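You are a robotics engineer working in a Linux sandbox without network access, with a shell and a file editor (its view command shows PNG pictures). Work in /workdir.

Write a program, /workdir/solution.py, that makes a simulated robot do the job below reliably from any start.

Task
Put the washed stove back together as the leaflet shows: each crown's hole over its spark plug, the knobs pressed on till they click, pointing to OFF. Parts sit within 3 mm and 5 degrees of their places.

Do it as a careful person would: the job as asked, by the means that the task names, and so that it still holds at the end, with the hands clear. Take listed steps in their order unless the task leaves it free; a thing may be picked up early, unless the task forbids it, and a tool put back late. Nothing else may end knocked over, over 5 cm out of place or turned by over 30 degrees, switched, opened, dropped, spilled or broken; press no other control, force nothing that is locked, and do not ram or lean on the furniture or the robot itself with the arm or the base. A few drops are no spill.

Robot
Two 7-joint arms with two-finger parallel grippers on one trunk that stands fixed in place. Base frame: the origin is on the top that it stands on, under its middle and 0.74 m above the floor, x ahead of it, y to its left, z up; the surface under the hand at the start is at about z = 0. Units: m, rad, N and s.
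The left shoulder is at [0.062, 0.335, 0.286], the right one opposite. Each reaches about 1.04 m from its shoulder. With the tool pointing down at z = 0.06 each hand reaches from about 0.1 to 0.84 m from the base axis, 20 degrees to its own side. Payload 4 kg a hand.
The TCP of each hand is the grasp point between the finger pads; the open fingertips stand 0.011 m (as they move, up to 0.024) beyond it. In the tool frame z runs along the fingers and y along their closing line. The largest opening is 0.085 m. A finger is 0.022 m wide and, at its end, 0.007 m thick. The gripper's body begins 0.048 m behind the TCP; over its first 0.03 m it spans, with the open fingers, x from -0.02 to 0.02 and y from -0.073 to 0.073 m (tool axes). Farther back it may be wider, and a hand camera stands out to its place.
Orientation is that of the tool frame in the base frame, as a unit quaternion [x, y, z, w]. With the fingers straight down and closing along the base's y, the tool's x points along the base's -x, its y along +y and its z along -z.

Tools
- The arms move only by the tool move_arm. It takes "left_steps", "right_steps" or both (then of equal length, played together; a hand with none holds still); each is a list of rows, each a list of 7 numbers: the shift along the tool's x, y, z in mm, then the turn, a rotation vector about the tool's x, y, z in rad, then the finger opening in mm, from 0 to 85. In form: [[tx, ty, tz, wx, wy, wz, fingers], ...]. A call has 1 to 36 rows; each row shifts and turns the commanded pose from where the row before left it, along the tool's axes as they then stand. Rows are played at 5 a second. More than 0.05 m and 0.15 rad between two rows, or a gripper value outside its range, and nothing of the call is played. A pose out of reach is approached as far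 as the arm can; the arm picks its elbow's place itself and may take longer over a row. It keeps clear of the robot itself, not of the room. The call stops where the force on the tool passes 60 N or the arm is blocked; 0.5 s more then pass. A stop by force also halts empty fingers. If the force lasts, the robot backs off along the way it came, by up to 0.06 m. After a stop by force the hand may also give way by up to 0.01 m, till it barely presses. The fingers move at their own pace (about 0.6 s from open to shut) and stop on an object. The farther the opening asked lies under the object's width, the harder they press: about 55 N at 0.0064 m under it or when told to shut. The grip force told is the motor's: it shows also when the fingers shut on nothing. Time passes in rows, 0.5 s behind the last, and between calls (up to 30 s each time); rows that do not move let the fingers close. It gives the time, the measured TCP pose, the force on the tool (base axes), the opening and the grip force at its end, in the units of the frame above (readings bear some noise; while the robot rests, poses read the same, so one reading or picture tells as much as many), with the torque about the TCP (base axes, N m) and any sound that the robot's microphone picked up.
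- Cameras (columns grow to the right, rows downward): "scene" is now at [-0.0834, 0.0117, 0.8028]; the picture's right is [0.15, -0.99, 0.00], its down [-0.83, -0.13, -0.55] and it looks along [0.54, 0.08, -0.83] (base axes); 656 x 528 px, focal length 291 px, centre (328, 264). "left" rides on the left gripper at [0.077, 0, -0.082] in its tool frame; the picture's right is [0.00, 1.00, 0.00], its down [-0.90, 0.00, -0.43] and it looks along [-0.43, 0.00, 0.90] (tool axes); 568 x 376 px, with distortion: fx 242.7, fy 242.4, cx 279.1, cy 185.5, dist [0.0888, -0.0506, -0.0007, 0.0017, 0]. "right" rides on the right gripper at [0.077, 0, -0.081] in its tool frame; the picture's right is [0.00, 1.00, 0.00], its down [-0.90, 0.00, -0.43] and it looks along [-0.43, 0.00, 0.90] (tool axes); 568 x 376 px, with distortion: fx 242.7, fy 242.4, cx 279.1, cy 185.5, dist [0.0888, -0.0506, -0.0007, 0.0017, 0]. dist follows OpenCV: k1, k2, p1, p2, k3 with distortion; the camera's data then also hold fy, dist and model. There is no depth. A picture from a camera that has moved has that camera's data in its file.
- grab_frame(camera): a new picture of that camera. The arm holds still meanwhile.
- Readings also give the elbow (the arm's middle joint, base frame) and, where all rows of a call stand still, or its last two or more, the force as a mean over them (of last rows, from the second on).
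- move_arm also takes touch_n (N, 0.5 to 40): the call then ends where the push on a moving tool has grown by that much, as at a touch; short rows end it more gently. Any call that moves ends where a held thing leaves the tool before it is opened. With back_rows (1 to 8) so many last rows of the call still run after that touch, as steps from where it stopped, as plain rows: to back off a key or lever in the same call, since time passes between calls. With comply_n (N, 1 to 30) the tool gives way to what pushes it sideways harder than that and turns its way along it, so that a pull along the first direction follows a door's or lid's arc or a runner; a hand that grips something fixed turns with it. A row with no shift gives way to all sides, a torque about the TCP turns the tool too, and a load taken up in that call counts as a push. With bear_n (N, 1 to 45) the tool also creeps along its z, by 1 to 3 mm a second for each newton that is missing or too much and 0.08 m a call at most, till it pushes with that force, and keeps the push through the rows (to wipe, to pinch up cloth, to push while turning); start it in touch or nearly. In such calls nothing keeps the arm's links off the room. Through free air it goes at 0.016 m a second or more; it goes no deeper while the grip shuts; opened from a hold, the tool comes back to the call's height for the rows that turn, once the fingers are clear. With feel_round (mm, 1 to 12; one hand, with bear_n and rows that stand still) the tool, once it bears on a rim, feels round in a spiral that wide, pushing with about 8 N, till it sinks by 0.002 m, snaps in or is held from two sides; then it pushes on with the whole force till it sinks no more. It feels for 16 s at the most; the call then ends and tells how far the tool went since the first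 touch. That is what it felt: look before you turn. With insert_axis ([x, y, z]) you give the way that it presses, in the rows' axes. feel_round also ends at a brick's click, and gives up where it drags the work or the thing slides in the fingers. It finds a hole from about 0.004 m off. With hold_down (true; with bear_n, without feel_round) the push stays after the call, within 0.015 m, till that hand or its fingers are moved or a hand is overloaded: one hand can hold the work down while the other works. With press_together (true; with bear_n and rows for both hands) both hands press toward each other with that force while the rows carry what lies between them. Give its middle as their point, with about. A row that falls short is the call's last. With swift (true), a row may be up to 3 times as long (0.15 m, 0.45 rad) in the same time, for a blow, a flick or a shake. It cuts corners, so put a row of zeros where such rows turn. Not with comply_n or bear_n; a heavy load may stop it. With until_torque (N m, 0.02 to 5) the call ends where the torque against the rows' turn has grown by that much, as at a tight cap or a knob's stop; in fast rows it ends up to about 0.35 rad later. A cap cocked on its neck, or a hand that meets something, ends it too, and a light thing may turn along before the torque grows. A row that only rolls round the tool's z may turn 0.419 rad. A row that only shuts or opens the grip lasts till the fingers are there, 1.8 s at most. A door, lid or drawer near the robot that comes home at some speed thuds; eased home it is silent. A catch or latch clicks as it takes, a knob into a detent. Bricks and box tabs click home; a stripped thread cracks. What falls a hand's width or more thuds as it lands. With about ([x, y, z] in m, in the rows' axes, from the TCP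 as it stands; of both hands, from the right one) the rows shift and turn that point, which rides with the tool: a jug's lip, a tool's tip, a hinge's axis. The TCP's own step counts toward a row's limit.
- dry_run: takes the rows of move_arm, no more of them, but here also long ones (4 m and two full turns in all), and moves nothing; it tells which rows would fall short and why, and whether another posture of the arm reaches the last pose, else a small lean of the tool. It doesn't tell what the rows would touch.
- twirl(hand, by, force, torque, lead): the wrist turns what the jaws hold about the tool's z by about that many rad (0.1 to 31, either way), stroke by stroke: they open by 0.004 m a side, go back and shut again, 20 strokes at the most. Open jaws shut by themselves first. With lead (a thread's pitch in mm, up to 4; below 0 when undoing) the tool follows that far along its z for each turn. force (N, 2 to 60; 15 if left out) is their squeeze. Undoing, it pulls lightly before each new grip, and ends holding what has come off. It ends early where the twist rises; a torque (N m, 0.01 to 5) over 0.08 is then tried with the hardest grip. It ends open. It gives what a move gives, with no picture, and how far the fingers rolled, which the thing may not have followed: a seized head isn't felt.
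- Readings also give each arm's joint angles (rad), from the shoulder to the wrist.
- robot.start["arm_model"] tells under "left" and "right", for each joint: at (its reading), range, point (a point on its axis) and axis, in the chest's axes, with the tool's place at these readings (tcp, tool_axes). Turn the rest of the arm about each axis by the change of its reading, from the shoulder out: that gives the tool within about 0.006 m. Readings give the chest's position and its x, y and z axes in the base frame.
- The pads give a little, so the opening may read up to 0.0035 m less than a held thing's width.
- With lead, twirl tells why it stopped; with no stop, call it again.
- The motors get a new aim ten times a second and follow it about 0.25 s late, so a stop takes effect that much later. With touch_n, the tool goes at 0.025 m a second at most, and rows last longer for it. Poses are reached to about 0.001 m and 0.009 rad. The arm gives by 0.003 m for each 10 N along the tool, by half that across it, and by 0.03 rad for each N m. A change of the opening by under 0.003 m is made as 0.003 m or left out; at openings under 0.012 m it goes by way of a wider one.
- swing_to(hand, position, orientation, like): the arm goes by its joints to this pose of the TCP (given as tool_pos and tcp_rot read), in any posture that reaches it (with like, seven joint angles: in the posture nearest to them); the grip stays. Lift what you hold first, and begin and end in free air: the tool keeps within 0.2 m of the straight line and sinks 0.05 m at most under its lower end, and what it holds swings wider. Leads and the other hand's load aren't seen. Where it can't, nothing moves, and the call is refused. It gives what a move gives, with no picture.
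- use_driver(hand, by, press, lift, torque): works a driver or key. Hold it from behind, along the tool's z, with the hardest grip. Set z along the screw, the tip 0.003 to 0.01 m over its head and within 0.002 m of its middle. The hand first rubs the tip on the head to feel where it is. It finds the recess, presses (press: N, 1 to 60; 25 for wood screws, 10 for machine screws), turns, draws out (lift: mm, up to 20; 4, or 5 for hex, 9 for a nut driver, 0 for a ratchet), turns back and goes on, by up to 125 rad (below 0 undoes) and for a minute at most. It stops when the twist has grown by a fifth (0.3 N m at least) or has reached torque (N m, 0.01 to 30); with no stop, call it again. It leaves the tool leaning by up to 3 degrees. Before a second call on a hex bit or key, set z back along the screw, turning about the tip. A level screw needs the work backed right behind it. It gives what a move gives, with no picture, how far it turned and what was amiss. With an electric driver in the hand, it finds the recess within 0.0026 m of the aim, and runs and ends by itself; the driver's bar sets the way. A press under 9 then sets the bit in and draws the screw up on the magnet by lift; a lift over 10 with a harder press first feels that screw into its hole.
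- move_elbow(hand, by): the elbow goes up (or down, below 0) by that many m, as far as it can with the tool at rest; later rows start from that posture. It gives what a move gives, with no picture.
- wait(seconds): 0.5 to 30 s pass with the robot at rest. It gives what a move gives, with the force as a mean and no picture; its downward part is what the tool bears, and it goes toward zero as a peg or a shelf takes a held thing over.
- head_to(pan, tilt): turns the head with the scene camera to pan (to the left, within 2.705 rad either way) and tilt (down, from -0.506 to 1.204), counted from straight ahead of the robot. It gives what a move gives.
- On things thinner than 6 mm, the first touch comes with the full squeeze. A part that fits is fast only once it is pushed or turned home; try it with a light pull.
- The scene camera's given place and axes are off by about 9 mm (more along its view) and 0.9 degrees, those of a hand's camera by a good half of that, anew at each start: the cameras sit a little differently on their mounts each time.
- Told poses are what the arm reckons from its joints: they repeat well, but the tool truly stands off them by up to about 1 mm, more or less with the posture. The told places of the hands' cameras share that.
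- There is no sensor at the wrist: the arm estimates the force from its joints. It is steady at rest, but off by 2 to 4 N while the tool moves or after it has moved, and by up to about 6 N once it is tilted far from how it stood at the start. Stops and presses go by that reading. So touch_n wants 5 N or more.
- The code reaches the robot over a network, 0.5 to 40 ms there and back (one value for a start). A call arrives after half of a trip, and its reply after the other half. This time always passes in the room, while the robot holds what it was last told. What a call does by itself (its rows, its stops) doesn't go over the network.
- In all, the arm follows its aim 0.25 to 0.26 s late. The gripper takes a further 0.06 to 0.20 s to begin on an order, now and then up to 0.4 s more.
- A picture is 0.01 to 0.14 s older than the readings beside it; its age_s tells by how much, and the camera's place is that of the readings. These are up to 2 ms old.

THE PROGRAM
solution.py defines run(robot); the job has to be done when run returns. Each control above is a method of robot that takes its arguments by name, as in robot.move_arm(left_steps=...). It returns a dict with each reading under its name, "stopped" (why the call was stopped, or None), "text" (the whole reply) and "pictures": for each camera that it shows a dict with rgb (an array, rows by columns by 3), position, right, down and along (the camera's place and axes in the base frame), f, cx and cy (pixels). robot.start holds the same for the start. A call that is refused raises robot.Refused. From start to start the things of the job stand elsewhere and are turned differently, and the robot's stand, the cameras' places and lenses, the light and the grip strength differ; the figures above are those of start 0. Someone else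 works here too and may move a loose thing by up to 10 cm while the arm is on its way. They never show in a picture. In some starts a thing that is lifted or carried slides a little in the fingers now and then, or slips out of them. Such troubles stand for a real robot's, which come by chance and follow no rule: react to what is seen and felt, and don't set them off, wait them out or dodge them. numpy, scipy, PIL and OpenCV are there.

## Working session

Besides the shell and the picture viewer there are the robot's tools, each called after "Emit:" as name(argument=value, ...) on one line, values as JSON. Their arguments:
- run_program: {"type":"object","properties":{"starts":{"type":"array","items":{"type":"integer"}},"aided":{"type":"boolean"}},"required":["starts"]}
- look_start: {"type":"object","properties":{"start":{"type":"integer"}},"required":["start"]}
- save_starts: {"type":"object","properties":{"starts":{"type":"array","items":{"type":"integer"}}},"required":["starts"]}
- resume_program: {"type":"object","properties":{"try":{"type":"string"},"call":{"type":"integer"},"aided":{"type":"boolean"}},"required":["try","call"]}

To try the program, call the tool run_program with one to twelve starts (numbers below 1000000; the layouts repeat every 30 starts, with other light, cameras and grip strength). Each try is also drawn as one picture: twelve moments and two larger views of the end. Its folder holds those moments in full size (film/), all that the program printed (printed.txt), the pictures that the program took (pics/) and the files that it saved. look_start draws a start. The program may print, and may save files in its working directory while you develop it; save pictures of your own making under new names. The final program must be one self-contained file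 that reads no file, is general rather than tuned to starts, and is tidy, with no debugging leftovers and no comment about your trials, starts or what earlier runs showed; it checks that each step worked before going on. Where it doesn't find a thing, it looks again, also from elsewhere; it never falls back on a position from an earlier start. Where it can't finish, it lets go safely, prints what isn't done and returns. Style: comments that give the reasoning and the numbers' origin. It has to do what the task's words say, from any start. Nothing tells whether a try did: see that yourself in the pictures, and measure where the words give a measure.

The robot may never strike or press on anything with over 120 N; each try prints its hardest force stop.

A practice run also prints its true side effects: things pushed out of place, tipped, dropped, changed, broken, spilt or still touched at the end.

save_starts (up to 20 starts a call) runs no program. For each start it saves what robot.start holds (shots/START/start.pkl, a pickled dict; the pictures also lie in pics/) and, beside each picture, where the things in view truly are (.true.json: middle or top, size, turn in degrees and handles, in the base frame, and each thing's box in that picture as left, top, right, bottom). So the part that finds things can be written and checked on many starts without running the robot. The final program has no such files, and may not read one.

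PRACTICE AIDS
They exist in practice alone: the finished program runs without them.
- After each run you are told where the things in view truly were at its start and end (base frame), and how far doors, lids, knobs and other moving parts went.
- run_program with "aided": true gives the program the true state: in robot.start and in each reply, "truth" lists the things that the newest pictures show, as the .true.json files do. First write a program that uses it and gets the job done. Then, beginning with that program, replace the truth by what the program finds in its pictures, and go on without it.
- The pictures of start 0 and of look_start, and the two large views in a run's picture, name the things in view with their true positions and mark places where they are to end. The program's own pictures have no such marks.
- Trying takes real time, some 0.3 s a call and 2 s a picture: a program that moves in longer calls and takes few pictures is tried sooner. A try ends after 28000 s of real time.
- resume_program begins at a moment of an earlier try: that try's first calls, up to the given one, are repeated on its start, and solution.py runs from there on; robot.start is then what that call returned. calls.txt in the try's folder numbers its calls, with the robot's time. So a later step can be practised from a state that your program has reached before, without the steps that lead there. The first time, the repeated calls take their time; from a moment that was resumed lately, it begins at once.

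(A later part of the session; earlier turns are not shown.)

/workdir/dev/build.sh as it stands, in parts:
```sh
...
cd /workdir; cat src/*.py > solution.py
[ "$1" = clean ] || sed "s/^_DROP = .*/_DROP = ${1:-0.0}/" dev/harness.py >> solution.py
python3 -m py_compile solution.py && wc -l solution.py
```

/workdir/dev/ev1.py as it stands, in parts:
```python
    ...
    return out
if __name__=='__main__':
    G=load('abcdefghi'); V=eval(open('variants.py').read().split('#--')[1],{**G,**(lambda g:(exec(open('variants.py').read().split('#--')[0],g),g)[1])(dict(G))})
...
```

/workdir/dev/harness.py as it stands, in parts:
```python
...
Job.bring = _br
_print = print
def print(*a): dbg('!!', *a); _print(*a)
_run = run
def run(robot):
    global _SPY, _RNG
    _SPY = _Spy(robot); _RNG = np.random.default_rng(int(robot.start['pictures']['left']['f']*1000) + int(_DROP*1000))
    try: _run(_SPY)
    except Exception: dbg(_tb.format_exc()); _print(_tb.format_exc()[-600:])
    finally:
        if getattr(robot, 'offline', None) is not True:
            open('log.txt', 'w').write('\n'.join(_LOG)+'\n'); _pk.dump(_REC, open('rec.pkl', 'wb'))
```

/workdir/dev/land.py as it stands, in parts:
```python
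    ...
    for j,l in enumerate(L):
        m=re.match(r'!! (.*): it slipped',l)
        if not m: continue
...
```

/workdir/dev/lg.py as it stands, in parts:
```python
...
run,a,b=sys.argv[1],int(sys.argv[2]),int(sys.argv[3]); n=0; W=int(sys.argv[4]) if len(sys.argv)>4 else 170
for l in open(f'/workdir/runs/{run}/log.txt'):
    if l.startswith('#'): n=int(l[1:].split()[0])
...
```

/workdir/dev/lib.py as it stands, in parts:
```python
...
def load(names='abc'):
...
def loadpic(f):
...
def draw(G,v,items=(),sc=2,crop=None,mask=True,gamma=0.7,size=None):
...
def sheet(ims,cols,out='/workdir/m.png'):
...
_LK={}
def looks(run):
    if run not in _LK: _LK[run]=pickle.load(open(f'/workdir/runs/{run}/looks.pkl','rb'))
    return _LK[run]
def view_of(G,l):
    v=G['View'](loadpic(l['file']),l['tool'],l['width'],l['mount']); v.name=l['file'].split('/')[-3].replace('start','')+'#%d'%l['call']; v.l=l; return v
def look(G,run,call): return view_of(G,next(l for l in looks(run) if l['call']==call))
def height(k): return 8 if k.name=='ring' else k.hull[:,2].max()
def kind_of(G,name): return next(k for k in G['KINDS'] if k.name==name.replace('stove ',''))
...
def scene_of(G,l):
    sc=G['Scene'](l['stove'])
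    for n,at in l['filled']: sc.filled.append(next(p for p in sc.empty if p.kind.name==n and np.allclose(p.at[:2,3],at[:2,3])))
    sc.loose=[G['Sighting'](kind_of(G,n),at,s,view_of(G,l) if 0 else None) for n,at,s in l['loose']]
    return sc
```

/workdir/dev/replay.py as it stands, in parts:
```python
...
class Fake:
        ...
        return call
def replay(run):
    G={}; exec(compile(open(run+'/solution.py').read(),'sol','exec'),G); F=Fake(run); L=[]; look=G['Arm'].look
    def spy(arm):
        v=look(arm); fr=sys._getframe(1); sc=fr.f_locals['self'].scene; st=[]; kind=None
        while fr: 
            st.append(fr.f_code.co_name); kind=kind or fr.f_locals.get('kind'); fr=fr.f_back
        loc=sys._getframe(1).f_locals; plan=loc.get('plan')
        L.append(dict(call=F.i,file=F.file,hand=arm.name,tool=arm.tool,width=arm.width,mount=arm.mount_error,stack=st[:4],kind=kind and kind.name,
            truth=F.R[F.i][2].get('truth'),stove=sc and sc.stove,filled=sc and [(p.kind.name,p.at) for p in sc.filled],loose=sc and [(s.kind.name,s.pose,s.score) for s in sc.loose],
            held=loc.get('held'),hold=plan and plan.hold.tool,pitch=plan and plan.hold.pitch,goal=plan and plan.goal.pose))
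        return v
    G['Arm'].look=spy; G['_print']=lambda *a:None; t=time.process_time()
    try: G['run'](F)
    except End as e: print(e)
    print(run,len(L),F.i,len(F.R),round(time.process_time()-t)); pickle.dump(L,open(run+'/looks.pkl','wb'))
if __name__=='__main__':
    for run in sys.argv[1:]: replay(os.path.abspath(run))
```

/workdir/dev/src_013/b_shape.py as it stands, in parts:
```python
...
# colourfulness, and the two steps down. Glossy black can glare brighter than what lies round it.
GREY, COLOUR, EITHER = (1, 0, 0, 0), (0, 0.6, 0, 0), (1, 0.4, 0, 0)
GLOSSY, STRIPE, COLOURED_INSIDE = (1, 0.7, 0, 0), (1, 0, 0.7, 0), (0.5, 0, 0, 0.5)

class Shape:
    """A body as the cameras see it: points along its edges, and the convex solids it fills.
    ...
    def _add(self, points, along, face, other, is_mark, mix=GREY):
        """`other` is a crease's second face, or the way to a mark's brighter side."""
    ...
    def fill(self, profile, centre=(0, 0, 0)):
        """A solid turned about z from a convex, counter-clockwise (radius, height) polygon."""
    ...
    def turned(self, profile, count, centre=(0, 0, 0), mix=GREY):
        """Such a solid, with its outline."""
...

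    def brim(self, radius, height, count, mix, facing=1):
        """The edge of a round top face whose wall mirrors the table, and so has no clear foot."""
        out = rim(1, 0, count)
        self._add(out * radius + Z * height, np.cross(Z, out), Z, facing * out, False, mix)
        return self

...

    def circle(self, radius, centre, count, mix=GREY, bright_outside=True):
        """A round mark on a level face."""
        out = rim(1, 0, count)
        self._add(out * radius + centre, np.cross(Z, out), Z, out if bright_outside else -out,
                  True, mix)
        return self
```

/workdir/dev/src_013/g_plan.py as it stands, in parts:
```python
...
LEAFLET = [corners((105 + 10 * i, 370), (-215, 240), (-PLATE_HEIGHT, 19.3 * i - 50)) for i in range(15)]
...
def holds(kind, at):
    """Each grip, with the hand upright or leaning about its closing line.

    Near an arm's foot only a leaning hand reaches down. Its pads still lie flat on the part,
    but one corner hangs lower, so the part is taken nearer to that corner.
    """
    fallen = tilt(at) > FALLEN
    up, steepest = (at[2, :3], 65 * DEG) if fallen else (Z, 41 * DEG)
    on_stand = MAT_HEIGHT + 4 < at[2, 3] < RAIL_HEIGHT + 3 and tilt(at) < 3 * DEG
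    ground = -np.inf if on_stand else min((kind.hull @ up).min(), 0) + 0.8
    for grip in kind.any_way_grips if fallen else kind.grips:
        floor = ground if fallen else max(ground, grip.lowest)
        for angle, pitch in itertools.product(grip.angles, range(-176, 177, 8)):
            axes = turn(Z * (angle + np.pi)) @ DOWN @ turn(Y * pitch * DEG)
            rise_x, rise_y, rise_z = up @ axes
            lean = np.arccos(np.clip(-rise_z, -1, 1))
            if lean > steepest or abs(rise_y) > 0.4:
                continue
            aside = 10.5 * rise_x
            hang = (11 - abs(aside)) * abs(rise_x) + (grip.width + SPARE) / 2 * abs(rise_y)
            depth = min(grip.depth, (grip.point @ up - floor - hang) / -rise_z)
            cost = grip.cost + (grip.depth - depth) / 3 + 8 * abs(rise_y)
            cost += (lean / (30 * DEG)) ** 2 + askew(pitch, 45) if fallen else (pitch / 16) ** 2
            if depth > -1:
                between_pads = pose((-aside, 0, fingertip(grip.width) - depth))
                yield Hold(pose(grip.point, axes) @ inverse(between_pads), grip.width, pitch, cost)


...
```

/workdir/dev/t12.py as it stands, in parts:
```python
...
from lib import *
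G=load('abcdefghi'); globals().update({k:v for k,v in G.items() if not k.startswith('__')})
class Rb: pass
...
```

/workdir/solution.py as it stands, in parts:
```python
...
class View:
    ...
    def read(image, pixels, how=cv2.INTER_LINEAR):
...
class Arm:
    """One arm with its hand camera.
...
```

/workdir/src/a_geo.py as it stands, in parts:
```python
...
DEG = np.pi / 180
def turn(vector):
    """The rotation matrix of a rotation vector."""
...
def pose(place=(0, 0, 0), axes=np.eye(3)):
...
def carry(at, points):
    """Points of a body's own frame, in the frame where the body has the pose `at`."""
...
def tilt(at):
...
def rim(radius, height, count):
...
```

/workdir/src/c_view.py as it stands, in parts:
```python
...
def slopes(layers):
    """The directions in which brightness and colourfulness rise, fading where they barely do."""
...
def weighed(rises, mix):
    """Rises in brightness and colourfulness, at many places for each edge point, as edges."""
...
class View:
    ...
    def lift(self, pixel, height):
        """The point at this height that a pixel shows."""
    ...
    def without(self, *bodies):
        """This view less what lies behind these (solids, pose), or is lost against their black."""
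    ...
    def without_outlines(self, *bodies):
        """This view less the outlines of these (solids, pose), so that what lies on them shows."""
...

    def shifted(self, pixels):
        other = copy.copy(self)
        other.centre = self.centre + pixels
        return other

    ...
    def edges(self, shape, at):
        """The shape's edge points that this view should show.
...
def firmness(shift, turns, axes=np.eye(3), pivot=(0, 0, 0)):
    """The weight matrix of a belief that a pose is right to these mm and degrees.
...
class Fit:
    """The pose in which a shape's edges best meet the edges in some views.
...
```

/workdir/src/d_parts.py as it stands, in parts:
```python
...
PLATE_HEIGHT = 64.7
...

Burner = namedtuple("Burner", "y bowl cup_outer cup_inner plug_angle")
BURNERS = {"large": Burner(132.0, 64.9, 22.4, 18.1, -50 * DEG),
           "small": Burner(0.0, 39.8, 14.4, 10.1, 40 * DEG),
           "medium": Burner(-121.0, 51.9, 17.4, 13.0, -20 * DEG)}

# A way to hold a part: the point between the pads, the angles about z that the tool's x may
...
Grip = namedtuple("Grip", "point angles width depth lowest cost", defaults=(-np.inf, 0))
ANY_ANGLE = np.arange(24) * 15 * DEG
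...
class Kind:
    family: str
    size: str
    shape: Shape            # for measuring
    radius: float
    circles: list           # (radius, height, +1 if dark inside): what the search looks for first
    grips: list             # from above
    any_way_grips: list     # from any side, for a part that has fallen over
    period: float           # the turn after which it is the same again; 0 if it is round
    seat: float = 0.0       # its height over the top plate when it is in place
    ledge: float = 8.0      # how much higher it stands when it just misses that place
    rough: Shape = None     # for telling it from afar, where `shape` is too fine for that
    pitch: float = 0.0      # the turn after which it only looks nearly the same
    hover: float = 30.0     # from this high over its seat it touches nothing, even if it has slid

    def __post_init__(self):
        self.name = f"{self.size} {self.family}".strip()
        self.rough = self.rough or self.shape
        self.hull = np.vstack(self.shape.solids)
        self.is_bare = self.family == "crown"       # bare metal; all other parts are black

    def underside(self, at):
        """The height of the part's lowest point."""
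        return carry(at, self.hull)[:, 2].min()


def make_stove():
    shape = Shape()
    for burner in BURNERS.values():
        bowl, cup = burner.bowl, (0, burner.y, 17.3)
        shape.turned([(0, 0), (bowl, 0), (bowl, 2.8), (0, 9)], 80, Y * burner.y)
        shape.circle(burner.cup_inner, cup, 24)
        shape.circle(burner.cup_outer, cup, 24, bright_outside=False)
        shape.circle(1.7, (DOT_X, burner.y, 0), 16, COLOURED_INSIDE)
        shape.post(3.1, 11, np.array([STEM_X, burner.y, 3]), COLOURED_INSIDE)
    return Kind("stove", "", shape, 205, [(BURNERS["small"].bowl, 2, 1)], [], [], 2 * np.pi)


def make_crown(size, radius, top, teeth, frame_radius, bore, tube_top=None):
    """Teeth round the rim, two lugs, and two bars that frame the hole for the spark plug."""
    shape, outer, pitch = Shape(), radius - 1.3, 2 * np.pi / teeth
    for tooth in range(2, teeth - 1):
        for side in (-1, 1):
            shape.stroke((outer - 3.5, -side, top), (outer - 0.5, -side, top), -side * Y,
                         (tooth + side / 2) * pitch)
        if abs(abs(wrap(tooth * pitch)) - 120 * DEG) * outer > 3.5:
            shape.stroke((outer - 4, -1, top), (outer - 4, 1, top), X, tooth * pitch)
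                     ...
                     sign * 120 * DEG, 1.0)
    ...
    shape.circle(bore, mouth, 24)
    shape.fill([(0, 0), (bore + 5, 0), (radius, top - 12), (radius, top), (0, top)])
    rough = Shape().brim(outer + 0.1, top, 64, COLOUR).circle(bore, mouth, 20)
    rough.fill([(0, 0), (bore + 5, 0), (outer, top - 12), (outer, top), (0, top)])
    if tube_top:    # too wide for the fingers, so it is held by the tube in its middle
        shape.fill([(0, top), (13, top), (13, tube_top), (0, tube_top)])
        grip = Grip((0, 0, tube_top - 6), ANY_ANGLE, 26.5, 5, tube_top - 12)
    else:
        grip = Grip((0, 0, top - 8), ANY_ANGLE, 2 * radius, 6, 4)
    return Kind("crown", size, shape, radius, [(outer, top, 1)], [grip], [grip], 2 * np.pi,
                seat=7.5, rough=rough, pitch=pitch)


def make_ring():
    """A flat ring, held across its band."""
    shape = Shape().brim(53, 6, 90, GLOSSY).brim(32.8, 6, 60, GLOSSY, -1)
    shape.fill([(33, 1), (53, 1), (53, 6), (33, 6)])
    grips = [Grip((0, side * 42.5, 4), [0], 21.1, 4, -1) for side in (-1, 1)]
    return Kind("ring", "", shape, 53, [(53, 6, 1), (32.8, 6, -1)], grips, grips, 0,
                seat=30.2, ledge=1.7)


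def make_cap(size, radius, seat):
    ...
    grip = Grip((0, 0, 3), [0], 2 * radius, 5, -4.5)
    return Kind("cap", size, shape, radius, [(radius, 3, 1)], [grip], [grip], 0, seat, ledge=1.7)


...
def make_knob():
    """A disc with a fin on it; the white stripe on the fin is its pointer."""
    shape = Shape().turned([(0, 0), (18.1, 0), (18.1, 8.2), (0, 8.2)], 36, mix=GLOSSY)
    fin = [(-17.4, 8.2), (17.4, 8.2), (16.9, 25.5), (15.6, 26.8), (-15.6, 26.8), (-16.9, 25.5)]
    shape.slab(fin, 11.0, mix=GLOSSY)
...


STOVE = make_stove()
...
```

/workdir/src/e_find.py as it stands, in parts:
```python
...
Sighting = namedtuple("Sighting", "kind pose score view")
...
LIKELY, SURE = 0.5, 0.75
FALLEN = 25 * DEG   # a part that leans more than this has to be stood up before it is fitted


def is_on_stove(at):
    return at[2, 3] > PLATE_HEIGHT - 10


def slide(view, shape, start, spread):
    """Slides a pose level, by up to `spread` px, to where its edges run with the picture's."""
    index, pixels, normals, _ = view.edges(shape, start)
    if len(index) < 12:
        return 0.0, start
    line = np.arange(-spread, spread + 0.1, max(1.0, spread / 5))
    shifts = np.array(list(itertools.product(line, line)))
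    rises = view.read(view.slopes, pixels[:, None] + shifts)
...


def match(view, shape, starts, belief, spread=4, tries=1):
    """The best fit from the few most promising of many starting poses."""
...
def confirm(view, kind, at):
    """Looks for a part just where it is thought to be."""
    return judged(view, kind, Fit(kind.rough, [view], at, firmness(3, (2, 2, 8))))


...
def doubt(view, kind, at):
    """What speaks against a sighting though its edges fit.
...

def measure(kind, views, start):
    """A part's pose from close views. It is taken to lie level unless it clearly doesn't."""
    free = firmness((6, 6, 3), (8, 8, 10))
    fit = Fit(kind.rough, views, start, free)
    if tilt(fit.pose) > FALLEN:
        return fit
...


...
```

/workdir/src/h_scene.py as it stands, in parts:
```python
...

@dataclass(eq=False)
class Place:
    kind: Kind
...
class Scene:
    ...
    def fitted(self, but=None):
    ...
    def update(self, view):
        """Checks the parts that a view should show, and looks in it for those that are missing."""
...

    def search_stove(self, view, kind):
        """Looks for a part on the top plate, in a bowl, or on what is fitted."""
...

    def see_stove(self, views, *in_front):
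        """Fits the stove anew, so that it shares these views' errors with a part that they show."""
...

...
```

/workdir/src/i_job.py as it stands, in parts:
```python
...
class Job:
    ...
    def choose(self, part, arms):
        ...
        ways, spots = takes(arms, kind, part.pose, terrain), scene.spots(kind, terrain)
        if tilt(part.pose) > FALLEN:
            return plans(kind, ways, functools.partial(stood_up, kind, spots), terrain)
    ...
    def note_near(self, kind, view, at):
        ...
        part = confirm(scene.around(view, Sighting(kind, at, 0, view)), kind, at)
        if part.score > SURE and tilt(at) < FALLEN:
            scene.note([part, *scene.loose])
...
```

```bash
cd /workdir; python3 - <<'E'
h=open('dev/harness.py').read()
spy='''_LOOKS = []
_look = Arm.look
def _spy_look(arm):
    v = _look(arm); fr = _sys._getframe(1); st = []; kind = plan = sc = None
    while fr:
        st.append(fr.f_code.co_name); L = fr.f_locals; kind = kind or L.get('kind'); plan = plan or L.get('plan'); sc = sc or getattr(L.get('self'), 'scene', None); fr = fr.f_back
    _LOOKS.append(dict(call=_SPY.n, hand=arm.name, tool=arm.tool, width=arm.width, mount=arm.mount_error, told=v.told, stack=[x for x in st if x != 'g'][:5], kind=kind and kind.name, truth=_SPY.truth,
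        stove=sc and sc.stove, filled=sc and [(p.kind.name, p.at) for p in sc.filled], loose=sc and [(s.kind.name, s.pose, s.score) for s in sc.loose],
        hold=plan and plan.hold.tool, pitch=plan and plan.hold.pitch, goal=plan and plan.goal.pose))
    return v
Arm.look = _spy_look
'''
h=h.replace('_print = print\n',spy+'_print = print\n').replace("_pk.dump(_REC, open('rec.pkl', 'wb'))","_pk.dump(_REC, open('rec.pkl', 'wb')); _pk.dump(_LOOKS, open('looks.pkl', 'wb'))")
open('dev/harness.py','w').write(h)
r=open('dev/replay.py').read(); i=r.index('def replay'); j=r.index("if __name__")
r=r[:i]+'''SPY=%r
def replay(run):
    G={}; src=open(run+'/solution.py').read(); exec(compile(src,'sol','exec'),G); F=Fake(run)
    if '_LOOKS' not in src: exec(SPY,G)
    G['_print']=lambda *a:None; t=time.process_time()
    try: G['run'](F)
    except End as e: print(e)
    print(run,len(G['_LOOKS']),F.i,len(F.R),round(time.process_time()-t)); pickle.dump(G['_LOOKS'],open(run+'/looks.pkl','wb'))
'''%spy+r[j:]
open('dev/replay.py','w').write(r)
l=open('dev/lib.py').read()
l=l.replace("""    if run not in _LK: _LK[run]=pickle.load(open(f'/workdir/runs/{run}/looks.pkl','rb'))
""","""    if run not in _LK:
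        _LK[run]=pickle.load(open(f'/workdir/runs/{run}/looks.pkl','rb'))
        fs=sorted(f for f in glob.glob(f'/workdir/runs/{run}/pics/*.png') if not f.split('/')[-1].startswith('000'))
        for l,f in zip(_LK[run],fs[len(fs)-len(_LK[run]):]): l.setdefault('file',f)
""").replace("""    v=G['View'](loadpic(l['file']),""","""    p=loadpic(l['file'])
    if 'told' in l: p['position']=l['told'][:3,3]/1000
    v=G['View'](p,""")
l=l.replace("""    for n,at in l['filled']: sc.filled.append(next(p for p in sc.empty if p.kind.name==n and np.allclose(p.at[:2,3],at[:2,3])))""","""    for n,at in l['filled']: sc.filled.append(next(p for p in sc.empty if p.kind.name==n and np.allclose(p.at[:2,3],at[:2,3])))""")
open('dev/lib.py','w').write(l)
E
nproc; cd dev; for s in 0 3 9 12; do OMP_NUM_THREADS=1 OPENBLAS_NUM_THREADS=1 python3 replay.py ../runs/014_start$s & done; wait; python3 cmd3.py 014_start0 014_start3 >/dev/null; grep -h PROBE ../runs/014*/log.txt | sed -E 's/  PROBE \((\S+ \S+) .*h (\S+)/(\1) \2/' | head -40 | tr '\n' ' '
```

```text
2
/workdir/runs/014_start3 116 345 346 44
/workdir/runs/014_start0 130 531 532 51
/workdir/runs/014_start9 156 485 486 55
/workdir/runs/014_start12 185 576 577 71
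(0.5 -0.6) 1.06 (-0.7 -0.3) 2.31 (1.3 -0.1) 0.41 (-0.0 -0.2) 3.25 (0.5 0.3) 2.95 (-0.2 -0.7) 2.85 (0.2 0.7) 2.85 (-0.2 -0.5) 2.85 (0.2 0.8) 2.85 (-0.1 -0.7) 3.15 (-0.0 0.6) 2.85 (0.1 -0.4) 2.75 (-0.6 0.0) 2.65 (-0.1 -0.0) 2.85 (0.2 0.1) 3.05 (0.4 -0.4) 2.85 (-0.1 -0.0) 2.65 (0.2 0.5) 2.75 (0.8 0.9) 27.80 (-0.7 -0.2) 23.60 (0.3 0.3) 23.10 (0.3 -0.2) 22.80 (0.0 0.5) 22.50 (0.2 -0.2) 23.10 (-0.3 -0.2) 22.90 (0.2 0.8) 22.80 (0.1 -0.8) 23.10 (-0.4 0.8) 22.90 (0.5 -0.1) 22.90 (0.4 0.0) 22.80 (-0.8 -0.6) 23.30 (-0.1 0.3) 23.00 (0.0 0.8) 23.67 (-0.6 0.1) 23.67 (0.3 0.4) 23.27 (0.2 0.2) 23.27 (0.2 -0.1) 23.77 (0.1 0.5) 23.77 (-0.3 -0.7) 23.47 (0.6 0.4) 23.37 
```

```bash
cd /workdir/dev; cat > f1.py <<'E'
from lib import *
G=load('abcde')
# closest clear views of tumbled parts
cases=[('014_start0','small stove crown',72,100),('014_start12','small stove crown',101,129),('014_start3','small stove crown',75,102),('014_start3','large stove crown',102,180),('014_start0','medium stove crown',45,72),
('014_start0','centre stove cap',157,170),('014_start12','centre stove cap',188,200),('014_start12','large trivet',400,480),('014_start12','stove knob',482,514),('014_start12','stove knob',549,600),('014_start3','stove knob',322,400),('014_start9','stove knob',457,500)]
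ims=[]
for run,name,a,b in cases:
    C=[]
    for l in looks(run):
        if a<l['call']<=b:
            for t in l['truth']:
                if t['name']==name and t['tilt']>10:
                    c=np.array(t['centre'])*1000; C.append((np.linalg.norm(l['told'][:3,3]-c),l,c,t))
    C.sort(key=lambda x:x[0]); 
    for d,l,c,t in C[:2]:
        v=view_of(G,l); v.name+=f" t{t['tilt']} {d:.0f}"; k=kind_of(G,name); ims.append(draw(G,v,crop=(c,k.radius*1.35+8),size=250,mask=False,gamma=0.55))
sheet(ims,6)
E
python3 f1.py
```

```text
(no output)
```

View /workdir/m.png

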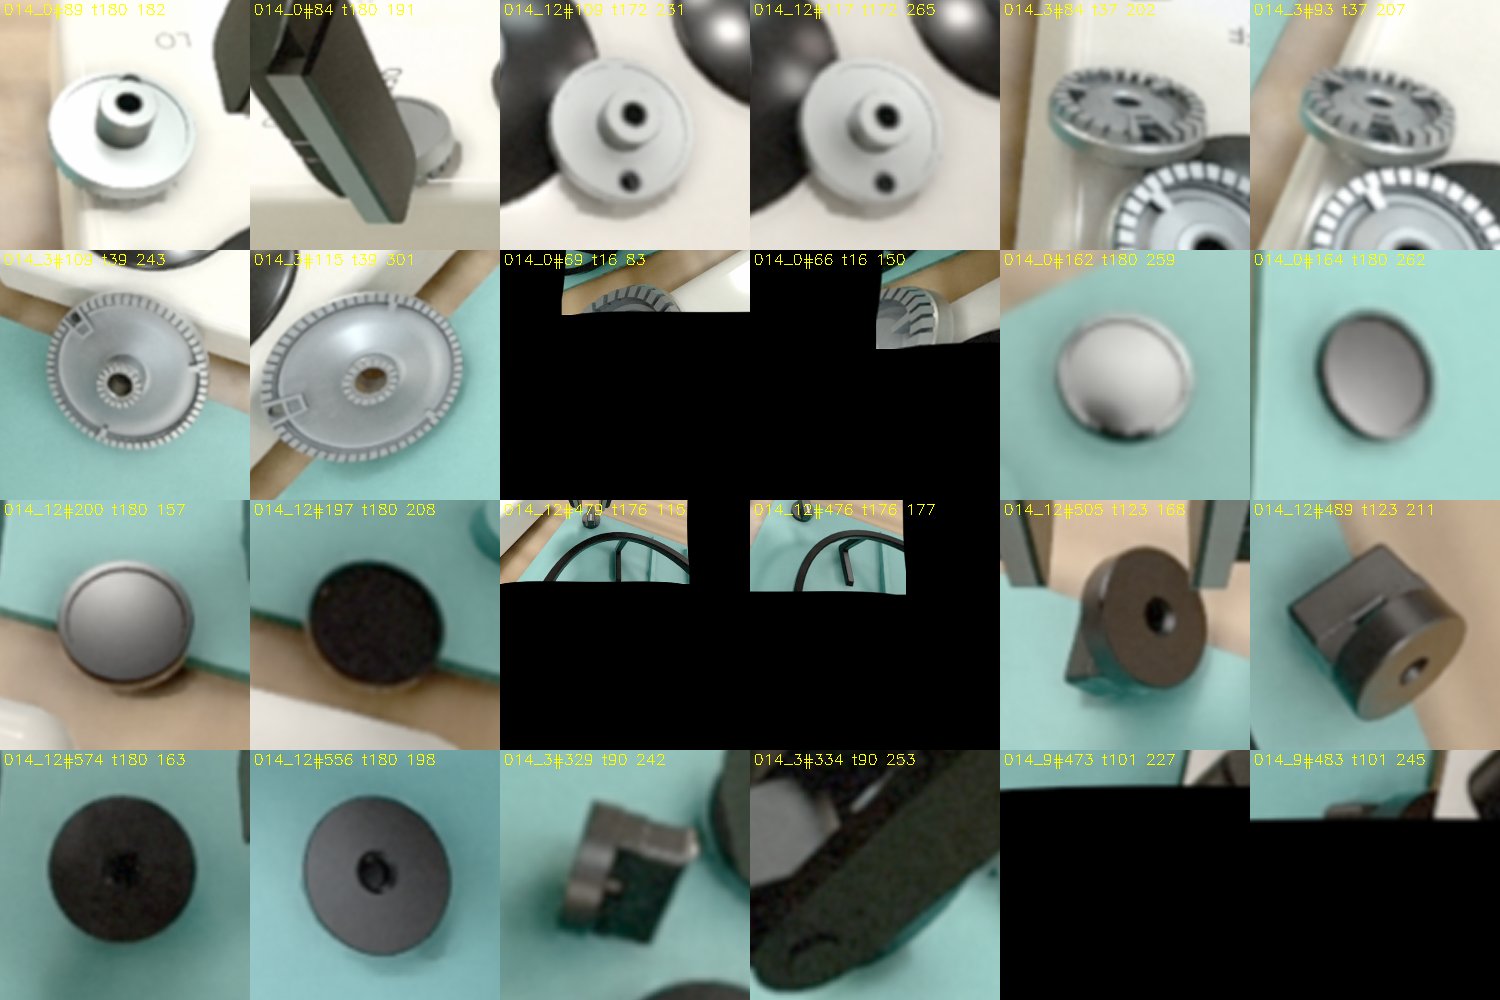

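```bash
cd /workdir; cat > dev/ed.py <<'E'
def sub(f,a,b,n=1):
    s=open('/workdir/src/'+f).read(); assert s.count(a)==n,(f,a,s.count(a)); open('/workdir/src/'+f,'w').write(s.replace(a,b))
def between(f,a,b,new):
    s=open('/workdir/src/'+f).read(); i=s.index(a); j=s.index(b,i) if b else len(s); open('/workdir/src/'+f,'w').write(s[:i]+new+s[j:])
E
cd dev; python3 - <<'E'
from ed import *
sub('b_shape.py','''GREY, COLOUR, EITHER = (1, 0, 0, 0), (0, 0.6, 0, 0), (1, 0.4, 0, 0)
''','''# Bare metal may be brighter or darker than what lies round it.
GREY, COLOUR, METAL = (1, 0, 0, 0), (0, 0.6, 0, 0), (0.8, 0.5, 0.8, 0)
''')
between('b_shape.py','    def circle(','\n\n# ----','''    def circle(self, radius, centre, count, mix=GREY, bright_outside=True, face=Z):
        """A round mark on a level face."""
        out = rim(1, 0, count)
        self._add(out * radius + centre, np.cross(Z, out), face, out if bright_outside else -out,
                  True, mix)
        return self
''')
sub('b_shape.py','''    def brim(self''','''    def drum(self, radius, bottom, top, count, mix):
        """An upright cylinder with its outline."""
        return self.turned([(0, bottom), (radius, bottom), (radius, top), (0, top)], count, mix=mix)

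    def brim(self''')
f='d_parts.py'
sub(f,'''    rough: Shape = None     # for telling it from afar, where `shape` is too fine for that
''','''    rough: Shape = None     # for telling it from afar, where `shape` is too fine for that
    whole: Shape = None     # for telling it any way up and on any ground
''')
sub(f,'''        self.rough = self.rough or self.shape
''','''        self.rough, self.whole = self.rough or self.shape, self.whole or self.shape
''')
sub(f,'''    def underside(self, at):''','''    def looks(self, at):
        """The shape to tell it by when it has this pose."""
        return self.whole if is_fallen(at) or is_on_stove(at) else self.rough

    def underside(self, at):''')
sub(f,'''Burner = namedtuple("Burner", "y bowl cup_outer cup_inner plug_angle")
BURNERS = {"large": Burner(132.0, 64.9, 22.4, 18.1, -50 * DEG),
           "small": Burner(0.0, 39.8, 14.4, 10.1, 40 * DEG),
           "medium": Burner(-121.0, 51.9, 17.4, 13.0, -20 * DEG)}
''','''Burner = namedtuple("Burner", "y bowl cup_outer cup_inner plug_out plug_angle")
BURNERS = {"large": Burner(132.0, 64.9, 22.4, 18.1, 44.7, -50 * DEG),
           "small": Burner(0.0, 39.8, 14.4, 10.1, 18.7, 40 * DEG),
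           "medium": Burner(-121.0, 51.9, 17.4, 13.0, 22.4, -20 * DEG)}
''')
sub(f,'''@dataclass(eq=False)
class Kind:''','''def is_on_stove(at):
    return at[2, 3] > PLATE_HEIGHT - 10


def is_fallen(at):
    """A part that leans this much has to be stood up before it can be fitted."""
    return tilt(at) > 25 * DEG


@dataclass(eq=False)
class Kind:''')
sub(f,'''        shape.circle(burner.cup_inner, cup, 24)
''','''        plug = Y * burner.y + turn(Z * burner.plug_angle) @ X * burner.plug_out
        shape.fill([(0, 0), (burner.cup_outer, 0), (burner.cup_outer, 17.3)], Y * burner.y)
        shape.fill([(0, 0), (2.5, 0), (2.5, 23.3)], plug)
        shape.circle(burner.cup_inner, cup, 24)
''')
between(f,'''    shape.fill([(0, 0), (bore + 5, 0), (radius, top - 12), (radius, top), (0, top)])''','def make_ring','''    rough = Shape().brim(outer + 0.1, top, 64, COLOUR).circle(bore, mouth, 20)
    rough.fill([(0, 0), (stem, 0), (outer, neck), (outer, top), (0, top)])
    whole = Shape().drum(stem, 0, neck, 24, METAL).circle(bore, mouth, 20)
    whole.turned([(0, neck), (radius, neck), (radius, top - 6), (outer, top), (0, top)], 48, mix=METAL)
    whole.circle(bore, 0 * Z, 20, face=-Z).circle(stem, 0 * Z, 16, METAL, face=-Z)
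    if tube_top:    # too wide for the fingers, so it is held by the tube in its middle or its stem
        whole.drum(13, top, tube_top, 16, METAL)
        grip = Grip((0, 0, tube_top - 6), ANY_ANGLE, 26.5, 5, tube_top - 12)
        other_grips = [Grip((0, 0, 4), ANY_ANGLE, 2 * stem, 4)]
    else:
        grip, other_grips = Grip((0, 0, top - 8), ANY_ANGLE, 2 * radius, 6, 4), []
    shape.solids = whole.solids
    return Kind("crown", size, shape, radius, [(outer, top, 1)], [grip], other_grips, 2 * np.pi,
                seat=7.5, rough=rough, whole=whole, pitch=pitch)


''')
sub(f,'''    shape, outer, pitch = Shape(), radius - 1.3, 2 * np.pi / teeth
''','''    shape, outer, pitch = Shape(), radius - 1.3, 2 * np.pi / teeth
    stem, neck = BURNERS[size].cup_inner - 0.8, 10.5
''')
sub(f,'''    any_way_grips: list     # from any side, for a part that has fallen over''','''    other_grips: list       # further ones for a part that has fallen over''')
sub(f,'grips, grips, 0,','grips, [], 0,')
sub(f,'[grip], [grip], 0, seat','[grip], [], 0, seat')
sub(f,'''    shape = Shape().turned([(0, 0), (18.1, 0), (18.1, 8.2), (0, 8.2)], 36, mix=GLOSSY)
''','''    shape = Shape().drum(18.1, 0, 8.2, 36, GLOSSY)
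''')
f='e_find.py'
between(f,'FALLEN = 25','def slide','\n\n')
sub(f,'Fit(kind.rough, [view], at, firmness(3','Fit(kind.looks(at), [view], at, firmness(3')
sub(f,'''    fit = Fit(kind.rough, views, start, free)
    if tilt(fit.pose) > FALLEN:''','''    fit = Fit(kind.looks(start), views, start, free)
    if is_fallen(fit.pose):''')
sub(f,'def measure(kind','''def all_ways(kind):
    """Axes about 20 degrees apart that cover every way in which a kind can look."""
    period = 0 if kind.is_bare else kind.pitch or kind.period
    for tip in np.arange(10) * 20 * DEG:
        for axis in rim(1, 0, max(1, round(18 * np.sin(tip)))):
            for twist in np.arange(0, period or 1e-3, 22.5 * DEG):
                yield turn(axis * tip) @ turn(Z * twist)


def sweep(view, kind, height):
    """Rough poses for a part whose middle is about this high, whichever way up it lies.

    Its outline in each attitude is shifted over a coarse copy of the whole picture. Moving off
    the picture's middle shows a body from another side, so the pose is turned to match.
    """
    eye, middle = view.pose[:3, 3], view.lift(view.centre, height)
    cell = view.focal[0] * kind.radius / np.linalg.norm(middle - eye) / 9
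    ways = rim(1, 0, 16)[:, :2]
    rises = view.slopes.reshape(-1, 2, 2) @ ways.T * (view.hidden.reshape(-1, 1, 1) == 0)
    strength = weighed(rises.transpose(0, 2, 1), kind.whole.mix.mean(0)[None]).clip(0, 1)
    # What runs across a direction counts against it, so that clutter comes to nothing.
    strength -= np.maximum(np.roll(strength, 4, 1), np.roll(strength, -4, 1))
    maps = [cv2.GaussianBlur(layer.clip(0).reshape(view.grey.shape), (0, 0), cell)
            for layer in strength.T.astype(np.float32)]
    maps = [np.pad(cv2.resize(layer, None, fx=1 / cell, fy=1 / cell), 20) for layer in maps]
    rows, columns = np.array(maps[0].shape) - 40
    clear, hits = view.uncovered(), []
    for axes in all_ways(kind):
        at = pose(middle - axes @ kind.hull.mean(0), axes)
        _, pixels, normals, _ = clear.edges(kind.whole, at)
        cells = ((pixels - view.centre) / cell).round().clip(-20, 20).astype(int) + 20
        taps = set(zip(np.argmax(normals @ ways.T, 1), *cells.T))
        votes = sum(maps[way][y:y + rows, x:x + columns] for way, x, y in taps) / len(taps)
        _, vote, _, peak = cv2.minMaxLoc(votes)
        there = view.lift((np.array(peak) + 0.5) * cell - 0.5, height)
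        swing = Rotation.align_vectors(there - eye, middle - eye)[0].as_matrix()
        hits.append((vote, there, pose(there, swing) @ pose(-middle) @ at))
    kept = []
    for _, there, at in sorted(hits, key=lambda hit: -hit[0]):
        if len(kept) < 24 and sum(np.linalg.norm(there - other) < kind.radius for other, _ in kept) < 10:
            kept.append((there, at))
    return [at for _, at in kept]


def search(kind, views, known=()):
    """The likeliest pose of a part that may lie any way up, from views of several sides."""
    loose, options = firmness(15, 15), []
    for view, height in itertools.product(views, (10, PLATE_HEIGHT + 10, PLATE_HEIGHT + 35)):
        starts = sweep(view, kind, height + kind.hull[:, 2].mean())
        fits = [Fit(kind.whole, [view], slide(view, kind.whole, at, 4)[1], loose) for at in starts]
        options += [fit.pose for fit in sorted(fits, key=lambda fit: -fit.score * min(fit.count, 25))[:6]]
    sightings = []
    for start in [*options, *known]:
        fit = Fit(kind.whole, views, start, loose, reaches=(8, 6, 4, 3, 2, 2))
        score = fit.score * min(1, fit.count / 60) - min(doubt(view, kind, fit.pose) for view in views)
        sightings.append(Sighting(kind, fit.pose, score, views[-1]))
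    return sorted(sightings, key=lambda sighting: -sighting.score)


def measure(kind''')
sub('c_view.py','''    def shifted(self, pixels):''','''    def uncovered(self):
        other = copy.copy(self)
        other.hidden = np.zeros_like(self.hidden)
        return other

    def shifted(self, pixels):''')
f='h_scene.py'
between(f,'    def search_stove','    def see_stove','''    def unexplained(self, view):
        """A view less the leaflet, the loose parts, and the outlines of all that is on the stove."""
        stove = [([solid], self.stove) for solid in STOVE.shape.solids]
        return view.without(([np.vstack(LEAFLET)], self.stove),
                            *((s.kind.shape.solids, s.pose) for s in self.loose)
                            ).without_outlines(*stove, *self.fitted())

''')
s=open('/workdir/src/g_plan.py').read().replace('tilt(at) > FALLEN','is_fallen(at)').replace('tilt(at) < FALLEN','not is_fallen(at)').replace('kind.any_way_grips if fallen else kind.grips','kind.grips + kind.other_grips * fallen'); open('/workdir/src/g_plan.py','w').write(s)
s=open('/workdir/src/i_job.py').read().replace('tilt(part.pose) > FALLEN','is_fallen(part.pose)').replace('tilt(at) < FALLEN','not is_fallen(at)'); open('/workdir/src/i_job.py','w').write(s)
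E
cat > f2.py <<'E'
"""Offline test of search() on the seek views that followed each drop."""
from lib import *
import re,os
G=load('abcdefgh'); globals().update({k:G[k] for k in('pose','carry','tilt','DEG','Z')})
def cases(runs):
    for run in runs:
        L=looks(run); log=open(f'/workdir/runs/{run}/log.txt').read().split('\n'); n=0
        for x in log:
            if x.startswith('#'): n=int(x[1:].split()[0])
            m=re.match(r'!! (.*): it slipped',x)
            if m:
                V=[]
                for l in L:
                    if l['call']>n:
                        if 'seek' in l['stack'] and len(V)<3: V.append(l)
                        elif V: break
                if len(V)>=2: yield run,n,m[1],V
def setup(name,V):
    k=kind_of(G,name); sc=scene_of(G,V[0]); views=[view_of(G,l) for l in V]
    T=[t for l in V for t in l['truth'] if t['name'].replace('stove ','')==name]
    others=[s.pose for s in sc.loose if s.kind is k]+[sc.stove@p.at for p in sc.filled if p.kind is k]
    T=[t for t in T if all(np.hypot(*(np.array(t['centre'][:2])*1000-o[:2,3]))>12 for o in others)]
    return k,sc,views,(T[0] if T else None)
if __name__=='__main__':
    ims=[]; sel=sys.argv[2] if len(sys.argv)>2 else '.'
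    for run,n,name,V in cases(sys.argv[1].split(',')):
        if not re.search(sel,f'{run} {n} {name}'): continue
        k,sc,views,t=setup(name,V); U=[sc.unexplained(v) for v in views]; t0=time.time(); S=G['search'](k,U); dt=time.time()-t0
        def err(s): return (np.linalg.norm(carry(s.pose,Z*height(k)/2)-np.array(t['centre'])*1000),abs(tilt(s.pose)/DEG-t['tilt'])) if t else (999,999)
        ok=lambda s: err(s)[0]<8 and err(s)[1]<14
        good=next((s for s in S if ok(s)),None); bad=next((s for s in S if not ok(s)),None)
        print(f"{'ok ' if ok(S[0]) else 'BAD'} {run[4:]} {n} {name} z{t and t['centre'][2]} t{t and t['tilt']} | good",good and f'{good.score:.2f} e{err(good)[0]:.1f}/{err(good)[1]:.0f}','| bad',bad and f'{bad.score:.2f} e{err(bad)[0]:.0f} t{tilt(bad.pose)/DEG:.0f}',f'{dt:.0f}s',flush=True)
        if len(sys.argv)>3:
            c=np.array(t['centre'])*1000
            for u in U: ims.append(draw(G,u,[(k.whole,S[0].pose)],crop=(c,k.radius*1.4+8),size=250,gamma=.6))
    if ims: sheet(ims,6)
E
export OMP_NUM_THREADS=1 OPENBLAS_NUM_THREADS=1; python3 f2.py 014_start0,014_start3 > /tmp/a.txt 2>&1 & python3 f2.py 014_start9,014_start12 > /tmp/b.txt 2>&1; wait; cat /tmp/a.txt /tmp/b.txt
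```

```text
Traceback (most recent call last):
  File "/workdir/dev/f2.py", line 28, in <module>
    k,sc,views,t=setup(name,V); U=[sc.unexplained(v) for v in views]; t0=time.time(); S=G['search'](k,U); dt=time.time()-t0
                                   ^^^^^^^^^^^^^^
AttributeError: 'Scene' object has no attribute 'unexplained'
Traceback (most recent call last):
  File "/workdir/dev/f2.py", line 28, in <module>
    k,sc,views,t=setup(name,V); U=[sc.unexplained(v) for v in views]; t0=time.time(); S=G['search'](k,U); dt=time.time()-t0
                                   ^^^^^^^^^^^^^^
AttributeError: 'Scene' object has no attribute 'unexplained'Traceback (most recent call last):
  File "<stdin>", line 6, in <module>
  File "/workdir/dev/ed.py", line 4, in between
    s=open('/workdir/src/'+f).read(); i=s.index(a); j=s.index(b,i) if b else len(s); open('/workdir/src/'+f,'w').write(s[:i]+new+s[j:])
                                                      ~~~~~~~^^^^^
ValueError: substring not found
```

```bash
ls -t /tmp/bash_jobs.*/ | head -3; d=$(ls -td /tmp/bash_jobs.*/* | sed -n 2p); ls -la $d; grep -rl "def all_ways" /tmp 2>/dev/null | head
```

```text
16d798ffcdbc
total 5064
drwxr-xr-x  9 agent agent    4096 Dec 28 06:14 .
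drwxr-xr-x 22 root  root     4096 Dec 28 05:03 ..
drwxr-xr-x  2 agent agent    4096 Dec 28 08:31 __pycache__
drwxr-xr-x  4 agent agent    4096 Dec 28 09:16 dev
-rw-r--r--  1 agent agent 1316298 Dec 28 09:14 m.png
-rw-r--r--  1 agent agent  775013 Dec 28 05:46 m2.png
-rw-r--r--  1 agent agent 2905646 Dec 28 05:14 m3.png
drwxr-xr-x  2 agent agent    4096 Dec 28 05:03 pics
drwxr-xr-x 33 agent agent    4096 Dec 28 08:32 runs
drwxr-xr-x 42 agent agent    4096 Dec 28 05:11 shots
-rw-r--r--  1 agent agent   92576 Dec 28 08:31 solution.py
drwxr-xr-x  2 agent agent    4096 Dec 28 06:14 src
drwxr-xr-x  3 agent agent    4096 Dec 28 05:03 start0
-rw-r--r--  1 agent agent     601 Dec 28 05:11 tab.py
-rw-r--r--  1 agent agent   34023 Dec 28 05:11 tab.txt
-rw-r--r--  1 agent agent      59 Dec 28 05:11 tab2.py
```

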